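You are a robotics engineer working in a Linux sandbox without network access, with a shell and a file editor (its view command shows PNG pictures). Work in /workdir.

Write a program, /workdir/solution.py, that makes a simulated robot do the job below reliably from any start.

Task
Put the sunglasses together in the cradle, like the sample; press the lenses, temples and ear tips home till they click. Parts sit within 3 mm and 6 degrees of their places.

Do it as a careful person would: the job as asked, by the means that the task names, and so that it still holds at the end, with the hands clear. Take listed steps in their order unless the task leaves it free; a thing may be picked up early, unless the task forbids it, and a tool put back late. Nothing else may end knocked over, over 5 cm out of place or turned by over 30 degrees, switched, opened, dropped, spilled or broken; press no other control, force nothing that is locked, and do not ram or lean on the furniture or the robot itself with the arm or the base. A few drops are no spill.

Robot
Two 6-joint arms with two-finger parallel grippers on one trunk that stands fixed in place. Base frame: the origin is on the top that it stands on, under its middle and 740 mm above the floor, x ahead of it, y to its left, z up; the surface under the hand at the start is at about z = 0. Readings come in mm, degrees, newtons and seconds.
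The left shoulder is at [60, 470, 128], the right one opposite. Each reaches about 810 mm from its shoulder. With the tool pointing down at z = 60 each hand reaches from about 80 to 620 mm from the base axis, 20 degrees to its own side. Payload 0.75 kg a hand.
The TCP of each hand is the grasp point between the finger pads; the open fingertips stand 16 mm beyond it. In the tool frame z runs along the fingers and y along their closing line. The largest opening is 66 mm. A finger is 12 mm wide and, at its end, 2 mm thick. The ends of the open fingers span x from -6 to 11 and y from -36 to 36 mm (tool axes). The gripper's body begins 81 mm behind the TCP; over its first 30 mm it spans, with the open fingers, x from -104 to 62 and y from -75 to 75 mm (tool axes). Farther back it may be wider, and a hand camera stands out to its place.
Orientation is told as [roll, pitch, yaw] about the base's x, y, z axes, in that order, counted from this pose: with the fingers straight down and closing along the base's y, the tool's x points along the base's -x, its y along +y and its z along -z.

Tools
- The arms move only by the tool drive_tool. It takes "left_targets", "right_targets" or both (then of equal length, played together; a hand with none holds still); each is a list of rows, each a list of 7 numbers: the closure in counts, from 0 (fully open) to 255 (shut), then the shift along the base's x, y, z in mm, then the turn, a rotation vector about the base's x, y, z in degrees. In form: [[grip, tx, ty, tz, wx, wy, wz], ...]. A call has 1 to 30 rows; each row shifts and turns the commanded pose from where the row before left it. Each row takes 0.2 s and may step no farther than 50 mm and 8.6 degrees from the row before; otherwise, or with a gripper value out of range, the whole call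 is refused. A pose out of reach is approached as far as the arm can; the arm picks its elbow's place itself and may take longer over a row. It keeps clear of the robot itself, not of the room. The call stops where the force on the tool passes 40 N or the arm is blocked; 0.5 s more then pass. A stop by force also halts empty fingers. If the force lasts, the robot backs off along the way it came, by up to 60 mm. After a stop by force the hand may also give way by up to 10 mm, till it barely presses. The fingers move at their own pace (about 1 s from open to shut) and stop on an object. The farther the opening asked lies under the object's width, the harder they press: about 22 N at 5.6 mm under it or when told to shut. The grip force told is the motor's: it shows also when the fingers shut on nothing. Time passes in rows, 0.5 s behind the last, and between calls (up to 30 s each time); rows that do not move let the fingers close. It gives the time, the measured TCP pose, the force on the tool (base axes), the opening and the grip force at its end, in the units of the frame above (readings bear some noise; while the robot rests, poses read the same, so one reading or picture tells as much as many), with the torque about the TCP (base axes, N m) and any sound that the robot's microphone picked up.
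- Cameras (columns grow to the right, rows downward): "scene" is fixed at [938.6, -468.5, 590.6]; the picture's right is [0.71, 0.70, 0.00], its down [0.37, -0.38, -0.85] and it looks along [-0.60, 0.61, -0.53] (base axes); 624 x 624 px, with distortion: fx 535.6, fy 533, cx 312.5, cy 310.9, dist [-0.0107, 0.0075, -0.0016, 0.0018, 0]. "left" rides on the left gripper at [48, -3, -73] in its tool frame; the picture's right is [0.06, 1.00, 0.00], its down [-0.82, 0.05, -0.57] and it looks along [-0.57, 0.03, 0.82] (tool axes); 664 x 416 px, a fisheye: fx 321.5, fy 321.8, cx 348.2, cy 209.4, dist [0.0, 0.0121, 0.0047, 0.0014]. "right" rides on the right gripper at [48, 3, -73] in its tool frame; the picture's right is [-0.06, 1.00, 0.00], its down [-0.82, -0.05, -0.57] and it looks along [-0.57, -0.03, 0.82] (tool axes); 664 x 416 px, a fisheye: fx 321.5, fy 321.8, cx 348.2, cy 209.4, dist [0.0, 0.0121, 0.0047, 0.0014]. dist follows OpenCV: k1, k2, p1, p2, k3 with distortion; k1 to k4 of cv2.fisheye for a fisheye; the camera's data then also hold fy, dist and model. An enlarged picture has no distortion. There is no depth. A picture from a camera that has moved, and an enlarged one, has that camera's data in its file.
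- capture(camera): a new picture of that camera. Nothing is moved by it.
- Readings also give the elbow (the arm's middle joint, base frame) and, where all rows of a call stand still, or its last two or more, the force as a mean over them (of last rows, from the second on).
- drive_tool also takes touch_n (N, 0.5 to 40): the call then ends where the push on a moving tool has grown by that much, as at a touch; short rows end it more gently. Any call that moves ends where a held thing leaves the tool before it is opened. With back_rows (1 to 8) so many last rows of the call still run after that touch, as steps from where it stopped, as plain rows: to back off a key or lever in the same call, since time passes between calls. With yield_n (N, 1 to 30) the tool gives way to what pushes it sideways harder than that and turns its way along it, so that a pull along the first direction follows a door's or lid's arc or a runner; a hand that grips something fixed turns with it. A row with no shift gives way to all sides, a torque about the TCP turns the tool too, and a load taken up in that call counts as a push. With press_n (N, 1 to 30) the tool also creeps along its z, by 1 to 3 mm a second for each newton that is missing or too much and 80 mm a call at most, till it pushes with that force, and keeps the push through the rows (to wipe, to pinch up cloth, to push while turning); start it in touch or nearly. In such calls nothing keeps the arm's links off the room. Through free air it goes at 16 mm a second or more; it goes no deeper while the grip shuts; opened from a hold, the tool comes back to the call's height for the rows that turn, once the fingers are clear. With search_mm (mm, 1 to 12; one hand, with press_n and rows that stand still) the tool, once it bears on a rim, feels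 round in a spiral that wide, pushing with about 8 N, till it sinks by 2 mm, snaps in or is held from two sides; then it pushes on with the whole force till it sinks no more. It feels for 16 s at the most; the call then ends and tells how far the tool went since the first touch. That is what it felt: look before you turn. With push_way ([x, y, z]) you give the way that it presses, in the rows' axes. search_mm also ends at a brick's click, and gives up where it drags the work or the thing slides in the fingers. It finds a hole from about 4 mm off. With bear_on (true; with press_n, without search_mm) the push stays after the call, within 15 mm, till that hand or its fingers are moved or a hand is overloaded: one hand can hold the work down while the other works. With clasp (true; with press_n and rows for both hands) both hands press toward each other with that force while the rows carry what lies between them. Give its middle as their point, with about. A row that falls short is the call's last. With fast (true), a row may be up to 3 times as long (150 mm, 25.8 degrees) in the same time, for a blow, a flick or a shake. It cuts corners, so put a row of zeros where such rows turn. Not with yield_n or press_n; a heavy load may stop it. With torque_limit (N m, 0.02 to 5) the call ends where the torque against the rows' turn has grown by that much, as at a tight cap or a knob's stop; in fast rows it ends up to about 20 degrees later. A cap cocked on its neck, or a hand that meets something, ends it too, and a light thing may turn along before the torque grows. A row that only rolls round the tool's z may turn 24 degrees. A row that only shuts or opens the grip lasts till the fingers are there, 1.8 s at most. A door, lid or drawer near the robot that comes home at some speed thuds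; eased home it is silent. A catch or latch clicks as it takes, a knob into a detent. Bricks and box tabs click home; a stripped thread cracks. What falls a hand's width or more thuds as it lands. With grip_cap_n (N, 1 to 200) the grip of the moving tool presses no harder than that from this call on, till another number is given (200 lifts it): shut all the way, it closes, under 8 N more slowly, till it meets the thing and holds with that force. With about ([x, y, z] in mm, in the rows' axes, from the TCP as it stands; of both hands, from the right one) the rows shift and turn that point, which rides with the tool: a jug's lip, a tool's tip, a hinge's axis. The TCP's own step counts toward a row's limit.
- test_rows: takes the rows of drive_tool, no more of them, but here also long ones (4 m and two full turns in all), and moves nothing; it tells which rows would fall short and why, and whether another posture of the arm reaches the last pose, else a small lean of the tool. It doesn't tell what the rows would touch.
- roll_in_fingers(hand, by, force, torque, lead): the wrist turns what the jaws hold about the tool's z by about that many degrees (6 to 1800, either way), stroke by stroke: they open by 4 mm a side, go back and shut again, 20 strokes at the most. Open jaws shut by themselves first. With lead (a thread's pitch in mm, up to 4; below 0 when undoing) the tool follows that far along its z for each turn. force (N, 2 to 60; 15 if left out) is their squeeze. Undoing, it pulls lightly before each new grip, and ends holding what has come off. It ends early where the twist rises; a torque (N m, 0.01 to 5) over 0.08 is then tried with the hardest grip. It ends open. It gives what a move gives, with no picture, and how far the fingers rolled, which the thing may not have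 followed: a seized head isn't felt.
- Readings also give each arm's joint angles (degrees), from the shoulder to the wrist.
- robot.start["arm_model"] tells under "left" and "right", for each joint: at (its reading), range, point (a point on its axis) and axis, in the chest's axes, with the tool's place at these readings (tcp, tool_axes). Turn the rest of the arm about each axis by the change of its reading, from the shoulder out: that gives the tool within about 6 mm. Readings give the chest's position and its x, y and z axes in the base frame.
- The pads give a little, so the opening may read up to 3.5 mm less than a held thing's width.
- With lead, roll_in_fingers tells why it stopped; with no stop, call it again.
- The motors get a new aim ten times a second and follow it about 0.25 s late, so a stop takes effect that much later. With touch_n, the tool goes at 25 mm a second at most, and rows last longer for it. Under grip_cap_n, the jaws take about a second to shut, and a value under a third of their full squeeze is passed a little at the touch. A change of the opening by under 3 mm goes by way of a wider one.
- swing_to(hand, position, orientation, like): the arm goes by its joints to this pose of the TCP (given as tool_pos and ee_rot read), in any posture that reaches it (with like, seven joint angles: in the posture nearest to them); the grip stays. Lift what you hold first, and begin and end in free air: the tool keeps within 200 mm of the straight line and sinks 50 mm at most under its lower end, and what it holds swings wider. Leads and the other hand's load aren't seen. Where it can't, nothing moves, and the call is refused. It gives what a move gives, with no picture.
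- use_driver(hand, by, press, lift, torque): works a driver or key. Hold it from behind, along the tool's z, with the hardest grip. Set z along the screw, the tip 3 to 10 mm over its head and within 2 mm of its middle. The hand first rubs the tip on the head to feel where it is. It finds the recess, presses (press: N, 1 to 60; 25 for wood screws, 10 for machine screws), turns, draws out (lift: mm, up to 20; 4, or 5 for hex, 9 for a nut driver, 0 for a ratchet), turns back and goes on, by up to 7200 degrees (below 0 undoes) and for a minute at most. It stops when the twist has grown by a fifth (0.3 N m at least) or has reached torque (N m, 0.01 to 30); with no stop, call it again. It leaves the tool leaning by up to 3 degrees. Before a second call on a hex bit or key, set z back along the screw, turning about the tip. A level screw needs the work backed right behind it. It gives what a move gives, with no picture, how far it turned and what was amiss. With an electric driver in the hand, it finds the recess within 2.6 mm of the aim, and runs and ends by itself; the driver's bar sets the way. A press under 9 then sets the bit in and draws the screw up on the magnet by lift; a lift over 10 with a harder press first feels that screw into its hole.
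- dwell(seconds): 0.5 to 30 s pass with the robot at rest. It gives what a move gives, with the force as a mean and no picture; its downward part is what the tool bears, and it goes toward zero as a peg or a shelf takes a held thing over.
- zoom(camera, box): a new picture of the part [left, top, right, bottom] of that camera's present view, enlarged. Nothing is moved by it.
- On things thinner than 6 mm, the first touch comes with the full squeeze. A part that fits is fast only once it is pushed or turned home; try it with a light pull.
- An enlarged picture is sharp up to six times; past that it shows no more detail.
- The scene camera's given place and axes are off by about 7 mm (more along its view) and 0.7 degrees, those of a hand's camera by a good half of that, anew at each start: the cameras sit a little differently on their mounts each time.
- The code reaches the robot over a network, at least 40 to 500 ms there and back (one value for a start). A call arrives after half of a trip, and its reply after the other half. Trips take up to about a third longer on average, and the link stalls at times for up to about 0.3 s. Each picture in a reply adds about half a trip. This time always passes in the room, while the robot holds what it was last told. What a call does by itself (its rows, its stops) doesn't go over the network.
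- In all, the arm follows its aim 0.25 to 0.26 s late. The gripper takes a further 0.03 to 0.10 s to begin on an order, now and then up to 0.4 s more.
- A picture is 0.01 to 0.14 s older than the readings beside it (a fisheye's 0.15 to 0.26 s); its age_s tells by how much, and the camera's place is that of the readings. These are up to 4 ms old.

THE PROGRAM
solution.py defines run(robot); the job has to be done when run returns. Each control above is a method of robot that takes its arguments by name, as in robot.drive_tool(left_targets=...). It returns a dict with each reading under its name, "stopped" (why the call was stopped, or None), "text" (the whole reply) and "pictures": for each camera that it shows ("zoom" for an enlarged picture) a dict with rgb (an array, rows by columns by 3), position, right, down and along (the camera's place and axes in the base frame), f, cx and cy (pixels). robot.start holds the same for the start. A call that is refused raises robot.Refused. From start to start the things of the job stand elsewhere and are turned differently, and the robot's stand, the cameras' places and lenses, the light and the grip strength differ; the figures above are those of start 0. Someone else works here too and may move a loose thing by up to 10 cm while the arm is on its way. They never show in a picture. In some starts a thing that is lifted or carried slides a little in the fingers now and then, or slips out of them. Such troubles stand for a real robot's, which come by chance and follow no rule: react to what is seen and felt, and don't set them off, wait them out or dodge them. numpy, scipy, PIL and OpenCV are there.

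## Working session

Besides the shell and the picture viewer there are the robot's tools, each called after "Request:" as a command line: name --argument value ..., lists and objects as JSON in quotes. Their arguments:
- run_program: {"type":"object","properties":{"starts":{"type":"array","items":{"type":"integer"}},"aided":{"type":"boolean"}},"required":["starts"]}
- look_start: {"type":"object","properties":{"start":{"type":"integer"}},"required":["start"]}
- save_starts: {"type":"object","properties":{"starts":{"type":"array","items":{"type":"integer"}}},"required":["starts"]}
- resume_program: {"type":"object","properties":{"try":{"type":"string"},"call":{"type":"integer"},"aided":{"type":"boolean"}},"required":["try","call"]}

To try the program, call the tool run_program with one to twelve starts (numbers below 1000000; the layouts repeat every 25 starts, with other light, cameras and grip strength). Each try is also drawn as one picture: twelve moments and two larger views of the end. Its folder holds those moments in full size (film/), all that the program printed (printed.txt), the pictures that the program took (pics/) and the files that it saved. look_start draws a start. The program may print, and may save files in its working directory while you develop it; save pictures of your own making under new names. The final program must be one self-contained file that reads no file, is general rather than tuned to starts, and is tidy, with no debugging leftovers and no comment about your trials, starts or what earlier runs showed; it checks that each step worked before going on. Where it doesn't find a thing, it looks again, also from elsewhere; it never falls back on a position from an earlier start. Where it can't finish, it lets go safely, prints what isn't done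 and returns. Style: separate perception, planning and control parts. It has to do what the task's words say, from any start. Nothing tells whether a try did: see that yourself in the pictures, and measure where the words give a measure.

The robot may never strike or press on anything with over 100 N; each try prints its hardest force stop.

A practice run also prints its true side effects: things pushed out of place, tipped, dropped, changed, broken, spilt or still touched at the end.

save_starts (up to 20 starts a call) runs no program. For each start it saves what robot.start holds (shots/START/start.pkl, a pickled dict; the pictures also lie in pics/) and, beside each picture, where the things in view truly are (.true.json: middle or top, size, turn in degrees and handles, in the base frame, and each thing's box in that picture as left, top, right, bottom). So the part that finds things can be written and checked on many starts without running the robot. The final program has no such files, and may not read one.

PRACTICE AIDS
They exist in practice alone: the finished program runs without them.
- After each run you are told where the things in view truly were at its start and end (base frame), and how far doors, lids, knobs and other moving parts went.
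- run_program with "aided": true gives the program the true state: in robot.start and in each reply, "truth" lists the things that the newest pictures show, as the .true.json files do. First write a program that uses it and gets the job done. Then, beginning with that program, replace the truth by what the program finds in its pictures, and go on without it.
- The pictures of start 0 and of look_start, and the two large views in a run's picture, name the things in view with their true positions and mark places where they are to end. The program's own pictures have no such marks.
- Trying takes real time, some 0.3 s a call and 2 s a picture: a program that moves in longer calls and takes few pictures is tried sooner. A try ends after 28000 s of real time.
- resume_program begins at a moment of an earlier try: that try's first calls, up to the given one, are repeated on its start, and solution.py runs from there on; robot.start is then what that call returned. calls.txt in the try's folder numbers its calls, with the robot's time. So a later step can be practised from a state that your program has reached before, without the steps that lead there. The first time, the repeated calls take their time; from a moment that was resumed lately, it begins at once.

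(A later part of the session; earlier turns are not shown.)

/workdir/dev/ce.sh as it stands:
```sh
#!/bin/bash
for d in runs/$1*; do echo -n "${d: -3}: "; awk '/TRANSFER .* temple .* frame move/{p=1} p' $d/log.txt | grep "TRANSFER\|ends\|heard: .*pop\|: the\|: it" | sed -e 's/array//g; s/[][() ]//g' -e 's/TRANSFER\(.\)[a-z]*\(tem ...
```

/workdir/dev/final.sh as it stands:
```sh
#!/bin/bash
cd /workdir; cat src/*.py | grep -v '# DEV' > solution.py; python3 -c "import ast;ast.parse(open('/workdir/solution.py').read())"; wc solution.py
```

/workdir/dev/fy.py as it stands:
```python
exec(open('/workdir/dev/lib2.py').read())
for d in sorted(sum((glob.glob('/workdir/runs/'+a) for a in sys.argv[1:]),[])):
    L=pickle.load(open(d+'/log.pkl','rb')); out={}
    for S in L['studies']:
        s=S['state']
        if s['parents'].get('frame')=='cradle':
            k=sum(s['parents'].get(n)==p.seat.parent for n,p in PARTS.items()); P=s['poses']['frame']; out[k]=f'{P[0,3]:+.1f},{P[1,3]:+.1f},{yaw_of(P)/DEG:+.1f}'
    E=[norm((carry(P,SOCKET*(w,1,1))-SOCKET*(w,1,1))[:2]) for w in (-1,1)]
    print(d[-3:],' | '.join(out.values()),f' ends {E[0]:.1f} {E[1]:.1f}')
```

Request:
run_program --starts '[217,218,213,215,199,187]'

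```text
start 217: the program ran to its end; ended at 426 s after 339 calls; force stops 0; side effects: none; picture: runs/042_start217/film.png
truly, at the start (base frame, mm): frame cradle middle [168.0, -24.0, 11.0], turned 77.0 degrees; sunglasses frame middle [187.0, 255.0, 16.0], turned -7.0 degrees; left tinted lens middle [74.0, 212.0, 19.0], turned -85.0 degrees; right tinted lens middle [66.0, 300.0, 19.0], turned -85.0 degrees; left temple middle [119.0, -262.0, 62.0], turned -91.0 degrees; right temple middle [118.0, -340.0, 62.0], turned -91.0 degrees; ear tip middle [27.0, -260.0, 41.0], turned -91.0 degrees; ear tip middle [26.0, -340.0, 41.0], turned -91.0 degrees; job tray middle [74.0, -300.0, 14.0], turned -91.0 degrees; mounted sample middle [394.0, -99.0, 90.0], turned -71.0 degrees; job tray middle [114.0, 260.0, 8.0], turned -85.0 degrees
truly, at the end (base frame, mm): frame cradle middle [168.0, -24.0, 11.0], turned 77.0 degrees; sunglasses frame middle [167.0, -24.0, 21.0], turned 75.0 degrees; left tinted lens middle [159.0, -58.0, 19.0], turned 76.0 degrees; right tinted lens middle [176.0, 10.0, 19.0], turned 75.0 degrees; left temple middle [140.0, -87.0, 71.0], turned 75.0 degrees; right temple middle [175.0, 44.0, 71.0], turned 76.0 degrees; ear tip middle [148.0, -87.0, 135.0], turned 75.0 degrees; ear tip middle [181.0, 40.0, 134.0], turned 75.0 degrees; job tray middle [74.0, -298.0, 14.0], turned -91.0 degrees; job tray middle [114.0, 260.0, 8.0], turned -85.0 degrees; mounted sample middle [394.0, -99.0, 90.0], turned -71.0 degrees; face cloth middle [258.0, -758.0, 19.0], its own corners [[304.0, -859.0, 3.0], [311.0, -722.0, 6.0], [221.0, -630.0, 3.0], [182.0, -810.0, 4.0]], 32% lying open; lens towel middle [439.0, -753.0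, 14.0], its own corners [[399.0, -726.0, 4.0], [375.0, -671.0, 22.0], [562.0, -745.0, 1.0], [469.0, -865.0, 4.0]], 37% lying open
END mounted 7 clicks 6 pops 0 calls 339 real 717 cpu 24

start 218: the program ran to its end; ended at 419 s after 327 calls; force stops 0; side effects: none; picture: runs/042_start218/film.png
truly, at the start (base frame, mm): frame cradle middle [175.0, 41.0, 11.0], turned -35.0 degrees; sunglasses frame middle [174.0, -124.0, 13.0], turned 160.0 degrees; left tinted lens middle [132.0, -190.0, 19.0], turned 66.0 degrees; right tinted lens middle [97.0, -271.0, 19.0], turned 66.0 degrees; left temple middle [100.0, 229.0, 62.0], turned 97.0 degrees; right temple middle [90.0, 307.0, 62.0], turned 97.0 degrees; ear tip middle [191.0, 240.0, 41.0], turned 97.0 degrees; ear tip middle [181.0, 319.0, 41.0], turned 97.0 degrees; job tray middle [139.0, 274.0, 14.0], turned 97.0 degrees; job tray middle [73.0, -213.0, 8.0], turned 66.0 degrees
truly, at the end (base frame, mm): frame cradle middle [175.0, 41.0, 11.0], turned -35.0 degrees; sunglasses frame middle [175.0, 43.0, 21.0], turned -35.0 degrees; left tinted lens middle [147.0, 62.0, 19.0], turned -35.0 degrees; right tinted lens middle [204.0, 23.0, 19.0], turned -34.0 degrees; left temple middle [125.0, 90.0, 71.0], turned -34.0 degrees; right temple middle [237.0, 12.0, 71.0], turned -34.0 degrees; ear tip middle [123.0, 82.0, 134.0], turned -34.0 degrees; ear tip middle [230.0, 8.0, 134.0], turned -35.0 degrees; job tray middle [141.0, 271.0, 14.0], turned 96.0 degrees; job tray middle [73.0, -213.0, 8.0], turned 66.0 degrees
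END mounted 7 clicks 6 pops 0 calls 327 real 683 cpu 31

start 213: the program ran to its end; ended at 529 s after 380 calls; force stops 0; side effects: none; picture: runs/042_start213/film.png
truly, at the start (base frame, mm): frame cradle middle [438.0, -104.0, 11.0], turned 19.0 degrees; sunglasses frame middle [242.0, -322.0, 7.0], turned 63.0 degrees; left tinted lens middle [435.0, -282.0, 19.0], turned 83.0 degrees; right tinted lens middle [424.0, -369.0, 19.0], turned 83.0 degrees; left temple middle [373.0, 244.0, 62.0], turned 92.0 degrees; right temple middle [370.0, 323.0, 62.0], turned 92.0 degrees; ear tip middle [465.0, 247.0, 41.0], turned 92.0 degrees; ear tip middle [462.0, 327.0, 41.0], turned 92.0 degrees; mounted sample middle [149.0, 100.0, 90.0], turned 84.0 degrees; job tray middle [416.0, 285.0, 14.0], turned 92.0 degrees; job tray middle [385.0, -320.0, 8.0], turned 83.0 degrees
truly, at the end (base frame, mm): frame cradle middle [438.0, -104.0, 11.0], turned 19.0 degrees; sunglasses frame middle [438.0, -104.0, 21.0], turned 20.0 degrees; left tinted lens middle [405.0, -116.0, 19.0], turned 21.0 degrees; right tinted lens middle [471.0, -92.0, 19.0], turned 19.0 degrees; left temple middle [371.0, -117.0, 71.0], turned 19.0 degrees; right temple middle [498.0, -71.0, 71.0], turned 18.0 degrees; ear tip middle [376.0, -124.0, 134.0], turned 21.0 degrees; ear tip middle [499.0, -78.0, 134.0], turned 20.0 degrees; job tray middle [385.0, -320.0, 8.0], turned 83.0 degrees; job tray middle [419.0, 285.0, 14.0], turned 91.0 degrees
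left ear tip: it has slid in the fingers
END mounted 7 clicks 6 pops 0 calls 380 real 822 cpu 21

start 215: the program ran to its end; ended at 362 s after 324 calls; force stops 0; side effects: none; picture: runs/042_start215/film.png
truly, at the start (base frame, mm): frame cradle middle [289.0, -26.0, 11.0], turned -13.0 degrees; sunglasses frame middle [304.0, -230.0, 19.0], turned -124.0 degrees; left tinted lens middle [383.0, -272.0, 19.0], turned 55.0 degrees; right tinted lens middle [333.0, -345.0, 19.0], turned 55.0 degrees; left temple middle [315.0, 276.0, 62.0], turned 53.0 degrees; right temple middle [362.0, 339.0, 62.0], turned 53.0 degrees; ear tip middle [389.0, 220.0, 41.0], turned 53.0 degrees; ear tip middle [437.0, 284.0, 41.0], turned 53.0 degrees; job tray middle [321.0, -283.0, 8.0], turned 55.0 degrees; job tray middle [375.0, 280.0, 14.0], turned 53.0 degrees; mounted sample middle [112.0, 37.0, 90.0], turned 88.0 degrees
truly, at the end (base frame, mm): frame cradle middle [289.0, -26.0, 11.0], turned -13.0 degrees; sunglasses frame middle [289.0, -25.0, 21.0], turned -11.0 degrees; left tinted lens middle [255.0, -18.0, 19.0], turned -12.0 degrees; right tinted lens middle [323.0, -32.0, 19.0], turned -12.0 degrees; left temple middle [224.0, -1.0, 71.0], turned -11.0 degrees; right temple middle [357.0, -28.0, 71.0], turned -12.0 degrees; ear tip middle [225.0, -9.0, 134.0], turned -11.0 degrees; ear tip middle [354.0, -35.0, 134.0], turned -11.0 degrees; job tray middle [374.0, 280.0, 14.0], turned 52.0 degrees; job tray middle [321.0, -283.0, 8.0], turned 55.0 degrees
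END mounted 7 clicks 6 pops 0 calls 324 real 564 cpu 24

start 199: the program ran to its end; ended at 494 s after 399 calls; force stops 0; side effects: none; picture: runs/042_start199/film.png
truly, at the start (base frame, mm): frame cradle middle [162.0, -37.0, 11.0], turned 163.0 degrees; sunglasses frame middle [-29.0, -209.0, 14.0], turned -99.0 degrees; left tinted lens middle [136.0, -233.0, 19.0], turned 87.0 degrees; right tinted lens middle [132.0, -322.0, 19.0], turned 87.0 degrees; left temple middle [111.0, 223.0, 62.0], turned 95.0 degrees; right temple middle [104.0, 301.0, 62.0], turned 95.0 degrees; ear tip middle [203.0, 230.0, 41.0], turned 95.0 degrees; ear tip middle [196.0, 310.0, 41.0], turned 95.0 degrees; job tray middle [153.0, 266.0, 14.0], turned 95.0 degrees; job tray middle [90.0, -275.0, 8.0], turned 87.0 degrees
truly, at the end (base frame, mm): frame cradle middle [162.0, -37.0, 11.0], turned 163.0 degrees; sunglasses frame middle [162.0, -36.0, 21.0], turned 162.0 degrees; left tinted lens middle [195.0, -47.0, 19.0], turned 162.0 degrees; right tinted lens middle [129.0, -25.0, 19.0], turned 163.0 degrees; left temple middle [223.0, -66.0, 71.0], turned 162.0 degrees; right temple middle [94.0, -25.0, 71.0], turned 164.0 degrees; ear tip middle [223.0, -59.0, 134.0], turned 162.0 degrees; ear tip middle [98.0, -19.0, 134.0], turned 166.0 degrees; job tray middle [154.0, 264.0, 14.0], turned 95.0 degrees; job tray middle [90.0, -275.0, 8.0], turned 87.0 degrees
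right lens: the right arm falls short
END mounted 7 clicks 6 pops 0 calls 399 real 812 cpu 39

start 187: the program ran to its end; ended at 437 s after 331 calls; force stops 0; side effects: none; picture: runs/042_start187/film.png
truly, at the start (base frame, mm): frame cradle middle [339.0, 7.0, 11.0], turned -168.0 degrees; sunglasses frame middle [135.0, -324.0, 12.0], turned -35.0 degrees; left tinted lens middle [325.0, -269.0, 19.0], turned 113.0 degrees; right tinted lens middle [360.0, -351.0, 19.0], turned 113.0 degrees; left temple middle [245.0, 214.0, 62.0], turned 77.0 degrees; right temple middle [262.0, 290.0, 62.0], turned 77.0 degrees; ear tip middle [334.0, 192.0, 41.0], turned 77.0 degrees; ear tip middle [352.0, 270.0, 41.0], turned 77.0 degrees; job tray middle [297.0, 242.0, 14.0], turned 77.0 degrees; job tray middle [301.0, -328.0, 8.0], turned 113.0 degrees; mounted sample middle [-4.0, -173.0, 90.0], turned 91.0 degrees
truly, at the end (base frame, mm): frame cradle middle [339.0, 7.0, 11.0], turned -168.0 degrees; sunglasses frame middle [339.0, 8.0, 21.0], turned -168.0 degrees; left tinted lens middle [373.0, 15.0, 19.0], turned -168.0 degrees; right tinted lens middle [305.0, 0.0, 19.0], turned -168.0 degrees; left temple middle [408.0, 12.0, 71.0], turned -167.0 degrees; right temple middle [275.0, -17.0, 71.0], turned -168.0 degrees; ear tip middle [404.0, 18.0, 134.0], turned -167.0 degrees; ear tip middle [276.0, -9.0, 134.0], turned -168.0 degrees; job tray middle [301.0, -328.0, 8.0], turned 113.0 degrees; job tray middle [298.0, 241.0, 14.0], turned 77.0 degrees
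left ear tip: it has slid in the fingers
END mounted 7 clicks 6 pops 0 calls 331 real 717 cpu 28
```

```bash
cd /workdir && python3 dev/fy.py '042*' | cut -c1-200; for d in runs/042*; do echo "== $d"; awk '/TRANSFER .* temple .* frame move/{p=1} p' $d/log.txt | grep 'TRANSFER\|centre\|lower\| press\|sees cradle\|heard' | sed -e 's/.*EXTRA.*pop.*/POP/; s/.*EXTRA.*/SNAP/; s/.*sees cradle \([0-9.!]*\).*/cr \1/; s/TRANSFER \(.\)[a-z]* \(temple\|ear\).*/\n\1-\2:/; s/ (0, 0)//; s/  */ /g' | tr '\n' ' ' | sed 's/ \([lr]-\)/\n\1/g' | grep temple; done
```

```text
187 -0.5,-0.5,-0.9 | -0.6,-0.8,-0.4 | -0.0,-0.9,-0.3 | -0.4,-1.2,-0.2 | -0.4,-0.3,+0.4 | -0.5,-0.4,+0.4 | -0.3,-0.7,+0.1  ends 0.8 0.6
199 -0.1,+0.6,+0.0 | +0.2,-0.3,+0.1 | +0.1,-1.2,-0.4 | -1.1,+0.0,-1.3 | -0.4,-0.7,-0.4 | -0.6,-0.7,-0.2 | -0.3,-0.8,-0.3  ends 0.4 1.2
213 -0.3,-0.1,-0.4 | -0.5,-0.8,-0.1 | +0.0,-1.1,-0.1 | -0.6,+0.6,+0.8 | +1.0,-0.4,+1.3 | +0.7,-0.4,+1.5 | +0.4,-0.1,+1.3  ends 1.7 1.4
215 +0.3,+0.9,+0.4 | +0.2,+1.1,-0.1 | +0.7,+1.2,+0.3 | +0.2,+0.3,+1.7 | -0.5,+0.6,+1.2 | -0.5,+0.6,+1.1 | -0.7,+0.6,+1.1  ends 1.2 2.1
217 -0.6,-0.5,-0.1 | -0.5,-0.9,-0.3 | -0.9,-0.7,-1.1 | -0.3,+0.1,-1.6 | +0.5,+0.1,-1.9 | -0.1,+0.3,-1.4 | -0.2,+0.1,-1.2  ends 1.6 1.3
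218 -0.4,-0.8,+0.6 | -0.9,+0.6,+0.0 | +0.1,+0.9,+0.4 | -0.2,+0.6,-0.0 | -0.9,+1.0,+0.1 | -0.9,+1.0,+0.0 | -0.8,+0.9,+0.1  ends 1.2 1.3
== runs/042_start187
l-temple: cr 0.96  lower [-0.2 -0.57 3.64]  centre [ 0.34 0.01 -0. ] False SNAP  press 2 [0.32 0.62 0.35] 
r-temple: cr 1.00  lower [-0.36 0.66 2.38]  centre [ 0.38 -2.17 -0. ] False  centre [-0.08 -1.66 -0. ] False  centre [-0.62 -0.06 -0. ] False SNAP  press 2 [-0.29 0.01 0.77] 
== runs/042_start199
r-temple: cr 0.97  lower [0.09 0.35 2.86]  centre [-0.42 -2.02 -0. ] False  centre [-0.46 -0.85 -0. ] False SNAP  press 2 [ 0.37 0.58 -0.04] 
l-temple: cr 0.97  lower [-0.15 2.1 0.88]  centre [-0.21 -0.26 -0. ] False  press 2 [-0.16 2.19 0.67] SNAP  press 4 [-0.3 2.61 -0.2 ] 
== runs/042_start213
r-temple: cr 0.67 SNAP  lower [-1.53 2.17 0.13]  centre [ 1.01 -0.9 -0. ] True  press 2 [-1.97 3.27 0.41] 
l-temple: cr 0.84  lower [ 1.24 -1.68 9.2 ]  lower [ 1.07 -1.5 11.29]  lower [ 0.66 -0.55 7.5 ]  lower [ 1.47 -2.56 10.93]  lower [ 1.99 -3.45 6.51]  lower [ 2.17 -3.86 6.59] cr 0.89  lower [ 1.29 -1.78 4.47]  lower [ 1.22 -1.63 3.59]  centre [-0.61 2.21 -0. ] False  centre [-0.97 2.54 -0. ] False  centre [-1.47 2.65 -0. ] False SNAP  press 2 [-0.01 -0. 0.14] 
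== runs/042_start215
r-temple: cr 0.90 SNAP  lower [-0.47 1.37 0.75]  centre [-0.48 -2.8 -0. ] True  press 2 [-0.89 1.6 0.76] 
l-temple: cr 0.94  lower [-0.07 0.53 3.08]  centre [ 0.55 1.05 -0. ] False  centre [ 0.9 -0.48 -0. ] False  centre [ 1.12 -0.94 -0. ] False SNAP  press 2 [0.05 0.2 0.18] 
== runs/042_start217
r-temple: cr 0.71  lower [-0.24 0.01 3.65]  centre [-1.51 1.19 -0. ] False  centre [-1.2 0.34 -0. ] False  centre [-1.11 0.23 -0. ] False SNAP  press 2 [-0.51 0.07 0.92] 
l-temple: cr 0.97  lower [-0.09 0.52 3.19]  centre [ 2.12 -1.16 -0. ] False  centre [ 2.13 -1.13 -0. ] False  centre [ 1.82 -1.14 -0. ] False  press 2 [-0.54 0.66 1.14] SNAP  press 4 [-0.64 0.08 0.43] 
== runs/042_start218
r-temple: cr 0.95  lower [-0.34 1.29 1.62]  centre [-0.45 -2.34 -0. ] False  centre [-0.63 -1.77 -0. ] False SNAP  centre [-0.89 -1.42 -0. ] True  press 2 [-0. -0.03 0.14] 
l-temple: cr 1.00  lower [-0.52 1.03 3.14]  centre [ 0.31 -1.58 -0. ] False  centre [ 0.32 -1.91 -0. ] False  centre [ 0.39 -0.73 -0. ] False  press 2 [-0.09 1.33 0.54] SNAP  press 4 [ 0.58 1.65 -0.41] 
```

```bash
cd /workdir && cat > dev/r042.txt <<'EOF'
217|168 -24 77|167 -24 75|159 -58 76|176 10 75|140 -87 75|175 44 76|148 -87 75|181 40 75
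218|175 41 -35|175 43 -35|147 62 -35|204 23 -34|125 90 -34|237 12 -34|123 82 -34|230 8 -35
213|438 -104 19|438 -104 20|405 -116 21|471 -92 19|371 -117 19|498 -71 18|376 -124 21|499 -78 20
215|289 -26 -13|289 -25 -11|255 -18 -12|323 -32 -12|224 -1 -11|357 -28 -12|225 -9 -11|354 -35 -11
199|162 -37 163|162 -36 162|195 -47 162|129 -25 163|223 -66 162|94 -25 164|223 -59 162|98 -19 166
187|339 7 -168|339 8 -168|373 15 -168|305 0 -168|408 12 -167|275 -17 -168|404 18 -167|276 -9 -168
EOF
cat dev/r04[012].txt > /tmp/both.txt; python3 dev/tol.py /tmp/both.txt | sed -n '26,31p;57,$p'; dev/final.sh; python3 dev/lint.py; awk 'length>130' solution.py; diff dev/solution_041.py solution.py
```

```text
217 from cradle: mm [1.  1.3 0.2 2.9 1.7 2.4 1.2] deg 2.0  from frame max 1.0
218 from cradle: mm [2.  1.2 2.1 1.8 1.7 1.  2.2] deg 1.0  from frame max 1.0
213 from cradle: mm [0.  0.7 0.8 0.7 1.5 1.7 1.9] deg 2.0  from frame max 0.9
215 from cradle: mm [1.  0.3 1.9 1.3 3.3 1.  2.9] deg 2.0  from frame max 1.2
199 from cradle: mm [1.  0.2 1.8 1.  1.9 0.8 1.7] deg 3.0  from frame max 0.9
187 from cradle: mm [1.  0.7 0.1 1.1 0.2 0.4 0.7] deg 1.0  from frame max 1.0
217 [-0.2  0.6] -1.7 max 2.6
218 [-0.8  1.5] 0.3 max 2.0
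213 [0.2 0.2] 1.2 max 1.5
215 [-0.4  1.1] 1.6 max 3.1
199 [ 0.6 -0.8] -0.8 max 1.9
187 [-0.3 -0.4] 0.2 max 0.7
  2245  13473 117609 solution.py
[]
1995a1996,1997
>         elif PARTS[name].kind == "temple":
>             self.centre_frame(arm, transfer)
2129a2132,2133
>         if goal.parent == "frame" and PARTS[transfer.name].kind == "temple":
>             self.eyes.look(arm.side, "cradle")
2157a2162,2172
> 
>     def centre_frame(self, arm, transfer):
>         """Draw the frame to the middle of its play between the pegs, by a temple that is still loose in its socket."""
>         world, goal, nose = self.world, transfer.goal, self.world.belief.poses[transfer.name][:3, 3]
>         for _ in range(3):
>             way = difference(world.pose("cradle") @ goal.pose, world.pose(transfer.name))[:3] * (1, 1, 0)
>             if norm(way) < 1 or self.clicked():
>                 break
>             arm.nudge(way * min(0.8, 1.5 / norm(way)), nose, may_touch=True)
>             x, y, _ = carry(inverse(world.locate(goal)) @ arm.tool, nose)
>             world.belief.derive("frame", world.belief["frame"] @ flat_pose(x, y / 2, 0, y / 2 / goal.pose[0, 3]))
```

Request:
run_program --starts '[223,224,225,226,227,228,229,230,231,232,233,234]'

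```text
start 223: the program ran to its end; ended at 484 s after 423 calls; force stops 0; side effects: none; picture: runs/043_start223/film.png
truly, at the start (base frame, mm): frame cradle middle [159.0, -26.0, 11.0], turned -55.0 degrees; sunglasses frame middle [-37.0, 142.0, 7.0], turned -8.0 degrees; left tinted lens middle [42.0, 234.0, 19.0], turned -88.0 degrees; right tinted lens middle [39.0, 322.0, 19.0], turned -88.0 degrees; left temple middle [110.0, -263.0, 62.0], turned -96.0 degrees; right temple middle [102.0, -341.0, 62.0], turned -96.0 degrees; ear tip middle [19.0, -252.0, 41.0], turned -96.0 degrees; ear tip middle [10.0, -332.0, 41.0], turned -96.0 degrees; job tray middle [61.0, -297.0, 14.0], turned -96.0 degrees; job tray middle [86.0, 280.0, 8.0], turned -88.0 degrees; mounted sample middle [387.0, -33.0, 90.0], turned -68.0 degrees
truly, at the end (base frame, mm): frame cradle middle [159.0, -26.0, 11.0], turned -55.0 degrees; sunglasses frame middle [159.0, -25.0, 21.0], turned -55.0 degrees; left tinted lens middle [139.0, 3.0, 19.0], turned -55.0 degrees; right tinted lens middle [179.0, -53.0, 19.0], turned -54.0 degrees; left temple middle [128.0, 36.0, 71.0], turned -52.0 degrees; right temple middle [207.0, -74.0, 71.0], turned -55.0 degrees; ear tip middle [124.0, 30.0, 134.0], turned -56.0 degrees; ear tip middle [200.0, -77.0, 135.0], turned -56.0 degrees; job tray middle [86.0, 280.0, 8.0], turned -88.0 degrees; job tray middle [61.0, -296.0, 14.0], turned -97.0 degrees; face cloth middle [258.0, -758.0, 19.0], its own corners [[304.0, -859.0, 3.0], [311.0, -722.0, 6.0], [221.0, -630.0, 3.0], [181.0, -810.0, 4.0]], 32% lying open; lens towel middle [439.0, -754.0, 14.0], its own corners [[399.0, -726.0, 4.0], [375.0, -671.0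, 22.0], [562.0, -745.0, 1.0], [469.0, -865.0, 4.0]], 37% lying open
left lens: it has slid in the fingers
right ear tip: the right arm falls short
right ear tip: the right arm falls short

start 224: the program ran to its end; ended at 541 s after 400 calls; force stops 0; side effects: none; picture: runs/043_start224/film.png
truly, at the start (base frame, mm): frame cradle middle [162.0, -37.0, 11.0], turned 163.0 degrees; sunglasses frame middle [-29.0, -209.0, 14.0], turned -99.0 degrees; left tinted lens middle [136.0, -233.0, 19.0], turned 87.0 degrees; right tinted lens middle [132.0, -322.0, 19.0], turned 87.0 degrees; left temple middle [111.0, 223.0, 62.0], turned 95.0 degrees; right temple middle [104.0, 301.0, 62.0], turned 95.0 degrees; ear tip middle [203.0, 230.0, 41.0], turned 95.0 degrees; ear tip middle [196.0, 310.0, 41.0], turned 95.0 degrees; job tray middle [153.0, 266.0, 14.0], turned 95.0 degrees; job tray middle [90.0, -275.0, 8.0], turned 87.0 degrees
truly, at the end (base frame, mm): frame cradle middle [162.0, -37.0, 11.0], turned 163.0 degrees; sunglasses frame middle [163.0, -36.0, 21.0], turned 163.0 degrees; left tinted lens middle [196.0, -46.0, 19.0], turned 164.0 degrees; right tinted lens middle [130.0, -26.0, 19.0], turned 163.0 degrees; left temple middle [225.0, -66.0, 71.0], turned 164.0 degrees; right temple middle [95.0, -26.0, 71.0], turned 163.0 degrees; ear tip middle [225.0, -58.0, 134.0], turned 164.0 degrees; ear tip middle [100.0, -20.0, 134.0], turned 163.0 degrees; job tray middle [153.0, 262.0, 14.0], turned 95.0 degrees; job tray middle [90.0, -275.0, 8.0], turned 87.0 degrees
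right lens: the right arm falls short
right lens: the right arm falls short

start 225: the program ran to its end; ended at 408 s after 336 calls; force stops 0; side effects: none; picture: runs/043_start225/film.png
truly, at the start (base frame, mm): frame cradle middle [418.0, 111.0, 11.0], turned -135.0 degrees; sunglasses frame middle [240.0, -226.0, 20.0], turned -94.0 degrees; left tinted lens middle [354.0, -172.0, 19.0], turned 116.0 degrees; right tinted lens middle [392.0, -252.0, 19.0], turned 116.0 degrees; left temple middle [333.0, 305.0, 62.0], turned 87.0 degrees; right temple middle [337.0, 383.0, 62.0], turned 87.0 degrees; ear tip middle [425.0, 299.0, 41.0], turned 87.0 degrees; ear tip middle [430.0, 379.0, 41.0], turned 87.0 degrees; job tray middle [333.0, -232.0, 8.0], turned 116.0 degrees; job tray middle [380.0, 342.0, 14.0], turned 87.0 degrees; mounted sample middle [93.0, 150.0, 90.0], turned 97.0 degrees
truly, at the end (base frame, mm): frame cradle middle [418.0, 111.0, 11.0], turned -135.0 degrees; sunglasses frame middle [418.0, 111.0, 21.0], turned -134.0 degrees; left tinted lens middle [442.0, 136.0, 19.0], turned -133.0 degrees; right tinted lens middle [394.0, 86.0, 19.0], turned -134.0 degrees; left temple middle [473.0, 152.0, 71.0], turned -133.0 degrees; right temple middle [378.0, 55.0, 71.0], turned -135.0 degrees; ear tip middle [466.0, 155.0, 134.0], turned -133.0 degrees; ear tip middle [375.0, 62.0, 134.0], turned -134.0 degrees; job tray middle [379.0, 341.0, 14.0], turned 87.0 degrees; job tray middle [333.0, -232.0, 8.0], turned 116.0 degrees

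start 226: the program ran to its end; ended at 658 s after 424 calls; force stops 0; side effects: none; picture: runs/043_start226/film.png
truly, at the start (base frame, mm): frame cradle middle [177.0, 9.0, 11.0], turned -58.0 degrees; sunglasses frame middle [-46.0, -279.0, 17.0], turned -14.0 degrees; left tinted lens middle [82.0, -241.0, 19.0], turned 88.0 degrees; right tinted lens middle [79.0, -330.0, 19.0], turned 88.0 degrees; left temple middle [5.0, 255.0, 62.0], turned 65.0 degrees; right temple middle [39.0, 326.0, 62.0], turned 65.0 degrees; ear tip middle [89.0, 215.0, 41.0], turned 65.0 degrees; ear tip middle [123.0, 288.0, 41.0], turned 65.0 degrees; job tray middle [63.0, 271.0, 14.0], turned 65.0 degrees; job tray middle [36.0, -284.0, 8.0], turned 88.0 degrees
truly, at the end (base frame, mm): frame cradle middle [177.0, 9.0, 11.0], turned -58.0 degrees; sunglasses frame middle [178.0, 9.0, 21.0], turned -56.0 degrees; left tinted lens middle [158.0, 38.0, 19.0], turned -58.0 degrees; right tinted lens middle [103.0, -361.0, 7.0], turned -7.0 degrees; left temple middle [5.0, 255.0, 62.0], turned 65.0 degrees; right temple middle [39.0, 326.0, 62.0], turned 65.0 degrees; ear tip middle [89.0, 215.0, 41.0], turned 65.0 degrees; ear tip middle [123.0, 288.0, 41.0], turned 65.0 degrees; job tray middle [63.0, 271.0, 14.0], turned 65.0 degrees; job tray middle [36.0, -284.0, 8.0], turned 88.0 degrees
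right lens: it has slipped out of the fingers
Stopped: the right lens is not found.
Not mounted: left temple, left ear tip, right lens, right temple, right ear tip

start 227: the program ran to its end; ended at 402 s after 338 calls; force stops 0; side effects: none; picture: runs/043_start227/film.png
truly, at the start (base frame, mm): frame cradle middle [188.0, -43.0, 11.0], turned 81.0 degrees; sunglasses frame middle [-38.0, -263.0, 20.0], turned -157.0 degrees; left tinted lens middle [91.0, -226.0, 19.0], turned 86.0 degrees; right tinted lens middle [84.0, -314.0, 19.0], turned 86.0 degrees; left temple middle [106.0, 184.0, 62.0], turned 91.0 degrees; right temple middle [105.0, 262.0, 62.0], turned 91.0 degrees; ear tip middle [198.0, 185.0, 41.0], turned 91.0 degrees; ear tip middle [197.0, 265.0, 41.0], turned 91.0 degrees; job tray middle [150.0, 224.0, 14.0], turned 91.0 degrees; job tray middle [43.0, -266.0, 8.0], turned 86.0 degrees
truly, at the end (base frame, mm): frame cradle middle [188.0, -43.0, 11.0], turned 81.0 degrees; sunglasses frame middle [188.0, -43.0, 21.0], turned 80.0 degrees; left tinted lens middle [182.0, -77.0, 19.0], turned 79.0 degrees; right tinted lens middle [194.0, -8.0, 19.0], turned 80.0 degrees; left temple middle [166.0, -108.0, 71.0], turned 80.0 degrees; right temple middle [189.0, 26.0, 71.0], turned 79.0 degrees; ear tip middle [174.0, -107.0, 134.0], turned 80.0 degrees; ear tip middle [196.0, 23.0, 135.0], turned 80.0 degrees; job tray middle [152.0, 220.0, 14.0], turned 91.0 degrees; job tray middle [43.0, -266.0, 8.0], turned 86.0 degrees

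start 228: the program ran to its end; ended at 426 s after 361 calls; force stops 0; side effects: none; picture: runs/043_start228/film.png
truly, at the start (base frame, mm): frame cradle middle [212.0, 35.0, 11.0], turned -88.0 degrees; sunglasses frame middle [397.0, -5.0, 7.0], turned 111.0 degrees; left tinted lens middle [319.0, -178.0, 19.0], turned 104.0 degrees; right tinted lens middle [340.0, -264.0, 19.0], turned 104.0 degrees; left temple middle [239.0, 302.0, 62.0], turned 73.0 degrees; right temple middle [262.0, 377.0, 62.0], turned 73.0 degrees; ear tip middle [327.0, 274.0, 41.0], turned 73.0 degrees; ear tip middle [350.0, 351.0, 41.0], turned 73.0 degrees; job tray middle [294.0, 326.0, 14.0], turned 73.0 degrees; job tray middle [286.0, -232.0, 8.0], turned 104.0 degrees; mounted sample middle [56.0, 162.0, 90.0], turned 102.0 degrees
truly, at the end (base frame, mm): frame cradle middle [212.0, 35.0, 11.0], turned -88.0 degrees; sunglasses frame middle [211.0, 36.0, 21.0], turned -88.0 degrees; left tinted lens middle [210.0, 70.0, 19.0], turned -88.0 degrees; right tinted lens middle [212.0, 1.0, 19.0], turned -88.0 degrees; left temple middle [219.0, 104.0, 71.0], turned -89.0 degrees; right temple middle [223.0, -32.0, 71.0], turned -89.0 degrees; ear tip middle [212.0, 102.0, 134.0], turned -91.0 degrees; ear tip middle [216.0, -29.0, 134.0], turned -89.0 degrees; job tray middle [294.0, 326.0, 14.0], turned 73.0 degrees; job tray middle [286.0, -232.0, 8.0], turned 104.0 degrees

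start 229: the program ran to its end; ended at 359 s after 327 calls; force stops 0; side effects: none; picture: runs/043_start229/film.png
truly, at the start (base frame, mm): frame cradle middle [301.0, 16.0, 11.0], turned 24.0 degrees; sunglasses frame middle [160.0, -281.0, 14.0], turned -26.0 degrees; left tinted lens middle [343.0, -234.0, 19.0], turned 93.0 degrees; right tinted lens middle [348.0, -322.0, 19.0], turned 93.0 degrees; left temple middle [385.0, 246.0, 62.0], turned 86.0 degrees; right temple middle [390.0, 325.0, 62.0], turned 86.0 degrees; ear tip middle [477.0, 240.0, 41.0], turned 86.0 degrees; ear tip middle [482.0, 319.0, 41.0], turned 86.0 degrees; job tray middle [432.0, 283.0, 14.0], turned 86.0 degrees; mounted sample middle [111.0, -45.0, 90.0], turned 85.0 degrees; job tray middle [301.0, -281.0, 8.0], turned 93.0 degrees
truly, at the end (base frame, mm): frame cradle middle [301.0, 16.0, 11.0], turned 24.0 degrees; sunglasses frame middle [302.0, 15.0, 21.0], turned 24.0 degrees; left tinted lens middle [270.0, 1.0, 19.0], turned 25.0 degrees; right tinted lens middle [334.0, 30.0, 19.0], turned 24.0 degrees; left temple middle [236.0, -3.0, 71.0], turned 22.0 degrees; right temple middle [360.0, 53.0, 71.0], turned 26.0 degrees; ear tip middle [241.0, -9.0, 134.0], turned 23.0 degrees; ear tip middle [360.0, 45.0, 134.0], turned 25.0 degrees; job tray middle [301.0, -281.0, 8.0], turned 93.0 degrees; job tray middle [432.0, 284.0, 14.0], turned 86.0 degrees

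start 230: the program ran to its end; ended at 419 s after 335 calls; force stops 0; side effects: none; picture: runs/043_start230/film.png
truly, at the start (base frame, mm): frame cradle middle [427.0, -57.0, 11.0], turned -170.0 degrees; sunglasses frame middle [224.0, -402.0, 18.0], turned 69.0 degrees; left tinted lens middle [352.0, -257.0, 19.0], turned 102.0 degrees; right tinted lens middle [370.0, -344.0, 19.0], turned 102.0 degrees; left temple middle [325.0, 181.0, 62.0], turned 80.0 degrees; right temple middle [338.0, 258.0, 62.0], turned 80.0 degrees; ear tip middle [415.0, 164.0, 41.0], turned 80.0 degrees; ear tip middle [429.0, 243.0, 41.0], turned 80.0 degrees; job tray middle [376.0, 212.0, 14.0], turned 80.0 degrees; job tray middle [317.0, -309.0, 8.0], turned 102.0 degrees; mounted sample middle [63.0, -175.0, 90.0], turned 117.0 degrees
truly, at the end (base frame, mm): frame cradle middle [427.0, -57.0, 11.0], turned -170.0 degrees; sunglasses frame middle [426.0, -56.0, 21.0], turned -170.0 degrees; left tinted lens middle [460.0, -50.0, 19.0], turned -170.0 degrees; right tinted lens middle [392.0, -62.0, 19.0], turned -170.0 degrees; left temple middle [495.0, -55.0, 71.0], turned -170.0 degrees; right temple middle [361.0, -78.0, 71.0], turned -171.0 degrees; ear tip middle [491.0, -48.0, 134.0], turned -169.0 degrees; ear tip middle [362.0, -70.0, 134.0], turned -171.0 degrees; job tray middle [317.0, -309.0, 8.0], turned 102.0 degrees; job tray middle [375.0, 213.0, 14.0], turned 80.0 degrees; face cloth middle [192.0, 708.0, 19.0], its own corners [[146.0, 809.0, 3.0], [139.0, 672.0, 6.0], [229.0, 580.0, 3.0], [269.0, 760.0, 4.0]], 32% lying open

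start 231: the program ran to its end; ended at 581 s after 372 calls; force stops 0; side effects: none; picture: runs/043_start231/film.png
truly, at the start (base frame, mm): frame cradle middle [191.0, 71.0, 11.0], turned 76.0 degrees; sunglasses frame middle [212.0, 249.0, 17.0], turned -168.0 degrees; left tinted lens middle [90.0, 265.0, 19.0], turned -90.0 degrees; right tinted lens middle [90.0, 354.0, 19.0], turned -90.0 degrees; left temple middle [141.0, -205.0, 62.0], turned -75.0 degrees; right temple middle [162.0, -281.0, 62.0], turned -75.0 degrees; ear tip middle [52.0, -229.0, 41.0], turned -75.0 degrees; ear tip middle [73.0, -306.0, 41.0], turned -75.0 degrees; mounted sample middle [395.0, -73.0, 90.0], turned -105.0 degrees; job tray middle [108.0, -255.0, 14.0], turned -75.0 degrees; job tray middle [135.0, 309.0, 8.0], turned -90.0 degrees
truly, at the end (base frame, mm): frame cradle middle [191.0, 71.0, 11.0], turned 76.0 degrees; sunglasses frame middle [191.0, 70.0, 21.0], turned 75.0 degrees; left tinted lens middle [183.0, 36.0, 19.0], turned 75.0 degrees; right tinted lens middle [200.0, 104.0, 19.0], turned 75.0 degrees; left temple middle [164.0, 7.0, 71.0], turned 75.0 degrees; right temple middle [198.0, 138.0, 71.0], turned 76.0 degrees; ear tip middle [172.0, 7.0, 134.0], turned 75.0 degrees; ear tip middle [205.0, 135.0, 134.0], turned 78.0 degrees; job tray middle [135.0, 309.0, 8.0], turned -90.0 degrees; job tray middle [109.0, -254.0, 14.0], turned -75.0 degrees; face cloth middle [258.0, -758.0, 19.0], its own corners [[304.0, -859.0, 3.0], [311.0, -722.0, 6.0], [221.0, -630.0, 3.0], [182.0, -810.0, 4.0]], 32% lying open; mounted sample middle [395.0, -73.0, 90.0], turned -105.0 degrees; lens towel middle [439.0, -753.0, 14.0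], its own corners [[399.0, -726.0, 4.0], [375.0, -671.0, 22.0], [562.0, -745.0, 1.0], [469.0, -865.0, 4.0]], 37% lying open
right lens: it has slid in the fingers

start 232: the program ran to its end; ended at 467 s after 421 calls; force stops 0; side effects: none; picture: runs/043_start232/film.png
truly, at the start (base frame, mm): frame cradle middle [436.0, 48.0, 11.0], turned -60.0 degrees; sunglasses frame middle [264.0, -3.0, 7.0], turned 85.0 degrees; left tinted lens middle [423.0, -291.0, 19.0], turned 78.0 degrees; right tinted lens middle [404.0, -378.0, 19.0], turned 78.0 degrees; left temple middle [380.0, 256.0, 62.0], turned 99.0 degrees; right temple middle [367.0, 334.0, 62.0], turned 99.0 degrees; ear tip middle [471.0, 270.0, 41.0], turned 99.0 degrees; ear tip middle [458.0, 349.0, 41.0], turned 99.0 degrees; job tray middle [418.0, 302.0, 14.0], turned 99.0 degrees; mounted sample middle [131.0, -144.0, 90.0], turned 101.0 degrees; job tray middle [370.0, -325.0, 8.0], turned 78.0 degrees
truly, at the end (base frame, mm): frame cradle middle [436.0, 48.0, 11.0], turned -60.0 degrees; sunglasses frame middle [435.0, 48.0, 21.0], turned -61.0 degrees; left tinted lens middle [418.0, 78.0, 19.0], turned -61.0 degrees; right tinted lens middle [452.0, 18.0, 19.0], turned -60.0 degrees; left temple middle [410.0, 112.0, 71.0], turned -61.0 degrees; right temple middle [477.0, -6.0, 71.0], turned -60.0 degrees; ear tip middle [405.0, 107.0, 134.0], turned -61.0 degrees; ear tip middle [470.0, -8.0, 134.0], turned -58.0 degrees; job tray middle [370.0, -325.0, 8.0], turned 78.0 degrees; job tray middle [419.0, 302.0, 14.0], turned 99.0 degrees; mounted sample middle [131.0, -144.0, 90.0], turned 101.0 degrees; face cloth middle [242.0, 758.0, 19.0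], its own corners [[196.0, 859.0, 3.0], [189.0, 722.0, 6.0], [279.0, 630.0, 3.0], [319.0, 810.0, 4.0]], 32% lying open

start 233: the program ran to its end; ended at 552 s after 380 calls; force stops 0; side effects: none; picture: runs/043_start233/film.png
truly, at the start (base frame, mm): frame cradle middle [466.0, -26.0, 11.0], turned -72.0 degrees; sunglasses frame middle [401.0, -335.0, 14.0], turned 91.0 degrees; left tinted lens middle [326.0, -309.0, 19.0], turned 91.0 degrees; right tinted lens middle [329.0, -398.0, 19.0], turned 91.0 degrees; left temple middle [336.0, 184.0, 62.0], turned 118.0 degrees; right temple middle [299.0, 254.0, 62.0], turned 118.0 degrees; ear tip middle [418.0, 226.0, 41.0], turned 118.0 degrees; ear tip middle [381.0, 297.0, 41.0], turned 118.0 degrees; job tray middle [357.0, 240.0, 14.0], turned 118.0 degrees; job tray middle [283.0, -355.0, 8.0], turned 91.0 degrees; mounted sample middle [61.0, -186.0, 90.0], turned 52.0 degrees
truly, at the end (base frame, mm): frame cradle middle [466.0, -26.0, 11.0], turned -73.0 degrees; sunglasses frame middle [466.0, -26.0, 21.0], turned -72.0 degrees; left tinted lens middle [455.0, 7.0, 19.0], turned -70.0 degrees; right tinted lens middle [477.0, -59.0, 19.0], turned -71.0 degrees; left temple middle [455.0, 42.0, 71.0], turned -72.0 degrees; right temple middle [497.0, -87.0, 71.0], turned -71.0 degrees; ear tip middle [448.0, 38.0, 134.0], turned -72.0 degrees; ear tip middle [489.0, -87.0, 134.0], turned -74.0 degrees; job tray middle [283.0, -355.0, 8.0], turned 91.0 degrees; job tray middle [359.0, 239.0, 14.0], turned 118.0 degrees; mounted sample middle [61.0, -186.0, 90.0], turned 52.0 degrees
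left lens: the right hand does not get to its place

start 234: the program ran to its end; ended at 397 s after 342 calls; force stops 0; side effects: none; picture: runs/043_start234/film.png
truly, at the start (base frame, mm): frame cradle middle [238.0, 32.0, 11.0], turned 97.0 degrees; sunglasses frame middle [6.0, 205.0, 13.0], turned 90.0 degrees; left tinted lens middle [86.0, 263.0, 19.0], turned -91.0 degrees; right tinted lens middle [88.0, 351.0, 19.0], turned -91.0 degrees; left temple middle [132.0, -248.0, 62.0], turned -103.0 degrees; right temple middle [114.0, -325.0, 62.0], turned -103.0 degrees; ear tip middle [43.0, -226.0, 41.0], turned -103.0 degrees; ear tip middle [24.0, -304.0, 41.0], turned -103.0 degrees; mounted sample middle [401.0, -38.0, 90.0], turned -72.0 degrees; job tray middle [132.0, 306.0, 8.0], turned -91.0 degrees; job tray middle [79.0, -276.0, 14.0], turned -103.0 degrees
truly, at the end (base frame, mm): frame cradle middle [238.0, 32.0, 11.0], turned 97.0 degrees; sunglasses frame middle [238.0, 32.0, 21.0], turned 97.0 degrees; left tinted lens middle [242.0, -2.0, 19.0], turned 98.0 degrees; right tinted lens middle [233.0, 67.0, 19.0], turned 97.0 degrees; left temple middle [236.0, -36.0, 71.0], turned 96.0 degrees; right temple middle [219.0, 98.0, 71.0], turned 98.0 degrees; ear tip middle [243.0, -33.0, 135.0], turned 96.0 degrees; ear tip middle [226.0, 97.0, 135.0], turned 98.0 degrees; job tray middle [132.0, 306.0, 8.0], turned -91.0 degrees; job tray middle [80.0, -272.0, 14.0], turned -104.0 degrees; face cloth middle [258.0, -758.0, 19.0], its own corners [[304.0, -859.0, 3.0], [311.0, -722.0, 6.0], [221.0, -630.0, 3.0], [181.0, -810.0, 4.0]], 32% lying open; lens towel middle [439.0, -754.0, 14.0], its own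 corners [[399.0, -726.0, 4.0], [375.0, -671.0, 22.0], [562.0, -745.0, 1.0], [469.0, -865.0, 4.0]], 37% lying open
```

```bash
cd /workdir && mkdir -p dev/src_043 && cp src/*.py dev/src_043/ && cp solution.py dev/solution_043.py; ls runs/043_start226/pics | wc -l; ls runs/043_start226/pics | grep png | tr '\n' ' ' | cut -c1-2600; cat dev/mont.py | head -30
```

```text
280
000_left.png 000_right.png 000_scene.png 002_scene.png 010_zoom.png 014_zoom.png 018_zoom.png 022_zoom.png 027_left.png 030_left.png 033_zoom.png 035_zoom.png 037_zoom.png 041_left.png 045_left.png 047_zoom.png 049_zoom.png 053_left.png 055_zoom.png 059_left.png 064_right.png 068_right.png 071_right.png 075_right.png 079_right.png 081_zoom.png 087_zoom.png 091_left.png 093_zoom.png 098_zoom.png 102_zoom.png 104_zoom.png 108_zoom.png 113_zoom.png 117_zoom.png 125_zoom.png 130_zoom.png 132_zoom.png 135_zoom.png 143_zoom.png 148_zoom.png 152_zoom.png 159_zoom.png 163_zoom.png 165_zoom.png 168_zoom.png 197_zoom.png 201_zoom.png 206_zoom.png 212_zoom.png 222_zoom.png 225_right.png 227_zoom.png 230_zoom.png 233_right.png 235_zoom.png 237_zoom.png 240_right.png 242_zoom.png 246_right.png 248_zoom.png 250_zoom.png 253_right.png 255_zoom.png 258_zoom.png 262_left.png 264_zoom.png 267_zoom.png 271_right.png 273_zoom.png 276_zoom.png 279_right.png 281_zoom.png 284_right.png 288_right.png 290_zoom.png 292_zoom.png 294_zoom.png 297_right.png 299_zoom.png 304_left.png 306_zoom.png 308_zoom.png 313_zoom.png 316_right.png 318_zoom.png 320_zoom.png 323_right.png 325_zoom.png 329_right.png 332_right.png 334_zoom.png 336_zoom.png 338_zoom.png 341_right.png 343_zoom.png 348_left.png 350_zoom.png 352_zoom.png 356_right.png 358_zoom.png 361_zoom.png 364_right.png 366_zoom.png 369_right.png 372_right.png 375_zoom.png 378_right.png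 381_right.png 383_zoom.png 386_right.png 390_right.png 393_right.png 396_right.png 398_zoom.png 401_right.png 404_right.png 409_left.png 413_right.png 417_left.png 420_left.png 422_zoom.png 426_left.png 428_zoom.png 431_left.png 433_zoom.png 436_left.png 440_left.png 442_zoom.png 445_left.png 447_zoom.png 449_zoom.png 452_left.png 454_zoom.png 457_left.png 461_left.png 463_zoom.png 465_zoom.png 468_left.png 471_left.png 
#!/usr/bin/env python3
import sys,cv2,numpy as np
# mont.py out cols size files...
out=sys.argv[1]; cols=int(sys.argv[2]); sz=int(sys.argv[3]); ims=[]
for f in sys.argv[4:]:
    i=cv2.imread(f)
    if i is None: continue
    s=sz/i.shape[1]; i=cv2.resize(i,None,fx=s,fy=s,interpolation=cv2.INTER_AREA if s<1 else cv2.INTER_CUBIC)
    cv2.putText(i,f.split('/')[-1][:-4],(3,14),0,0.5,(0,255,255),1)
    ims.append(i)
rows=[]
for r in range(0,len(ims),cols):
    sub=ims[r:r+cols]; h=max(i.shape[0] for i in sub)
    row=np.zeros((h,sz*cols,3),np.uint8)
    for k,i in enumerate(sub): row[:i.shape[0],k*sz:k*sz+min(sz,i.shape[1])]=i[:,:sz]
    rows.append(row)
cv2.imwrite(out,np.vstack(rows))
```

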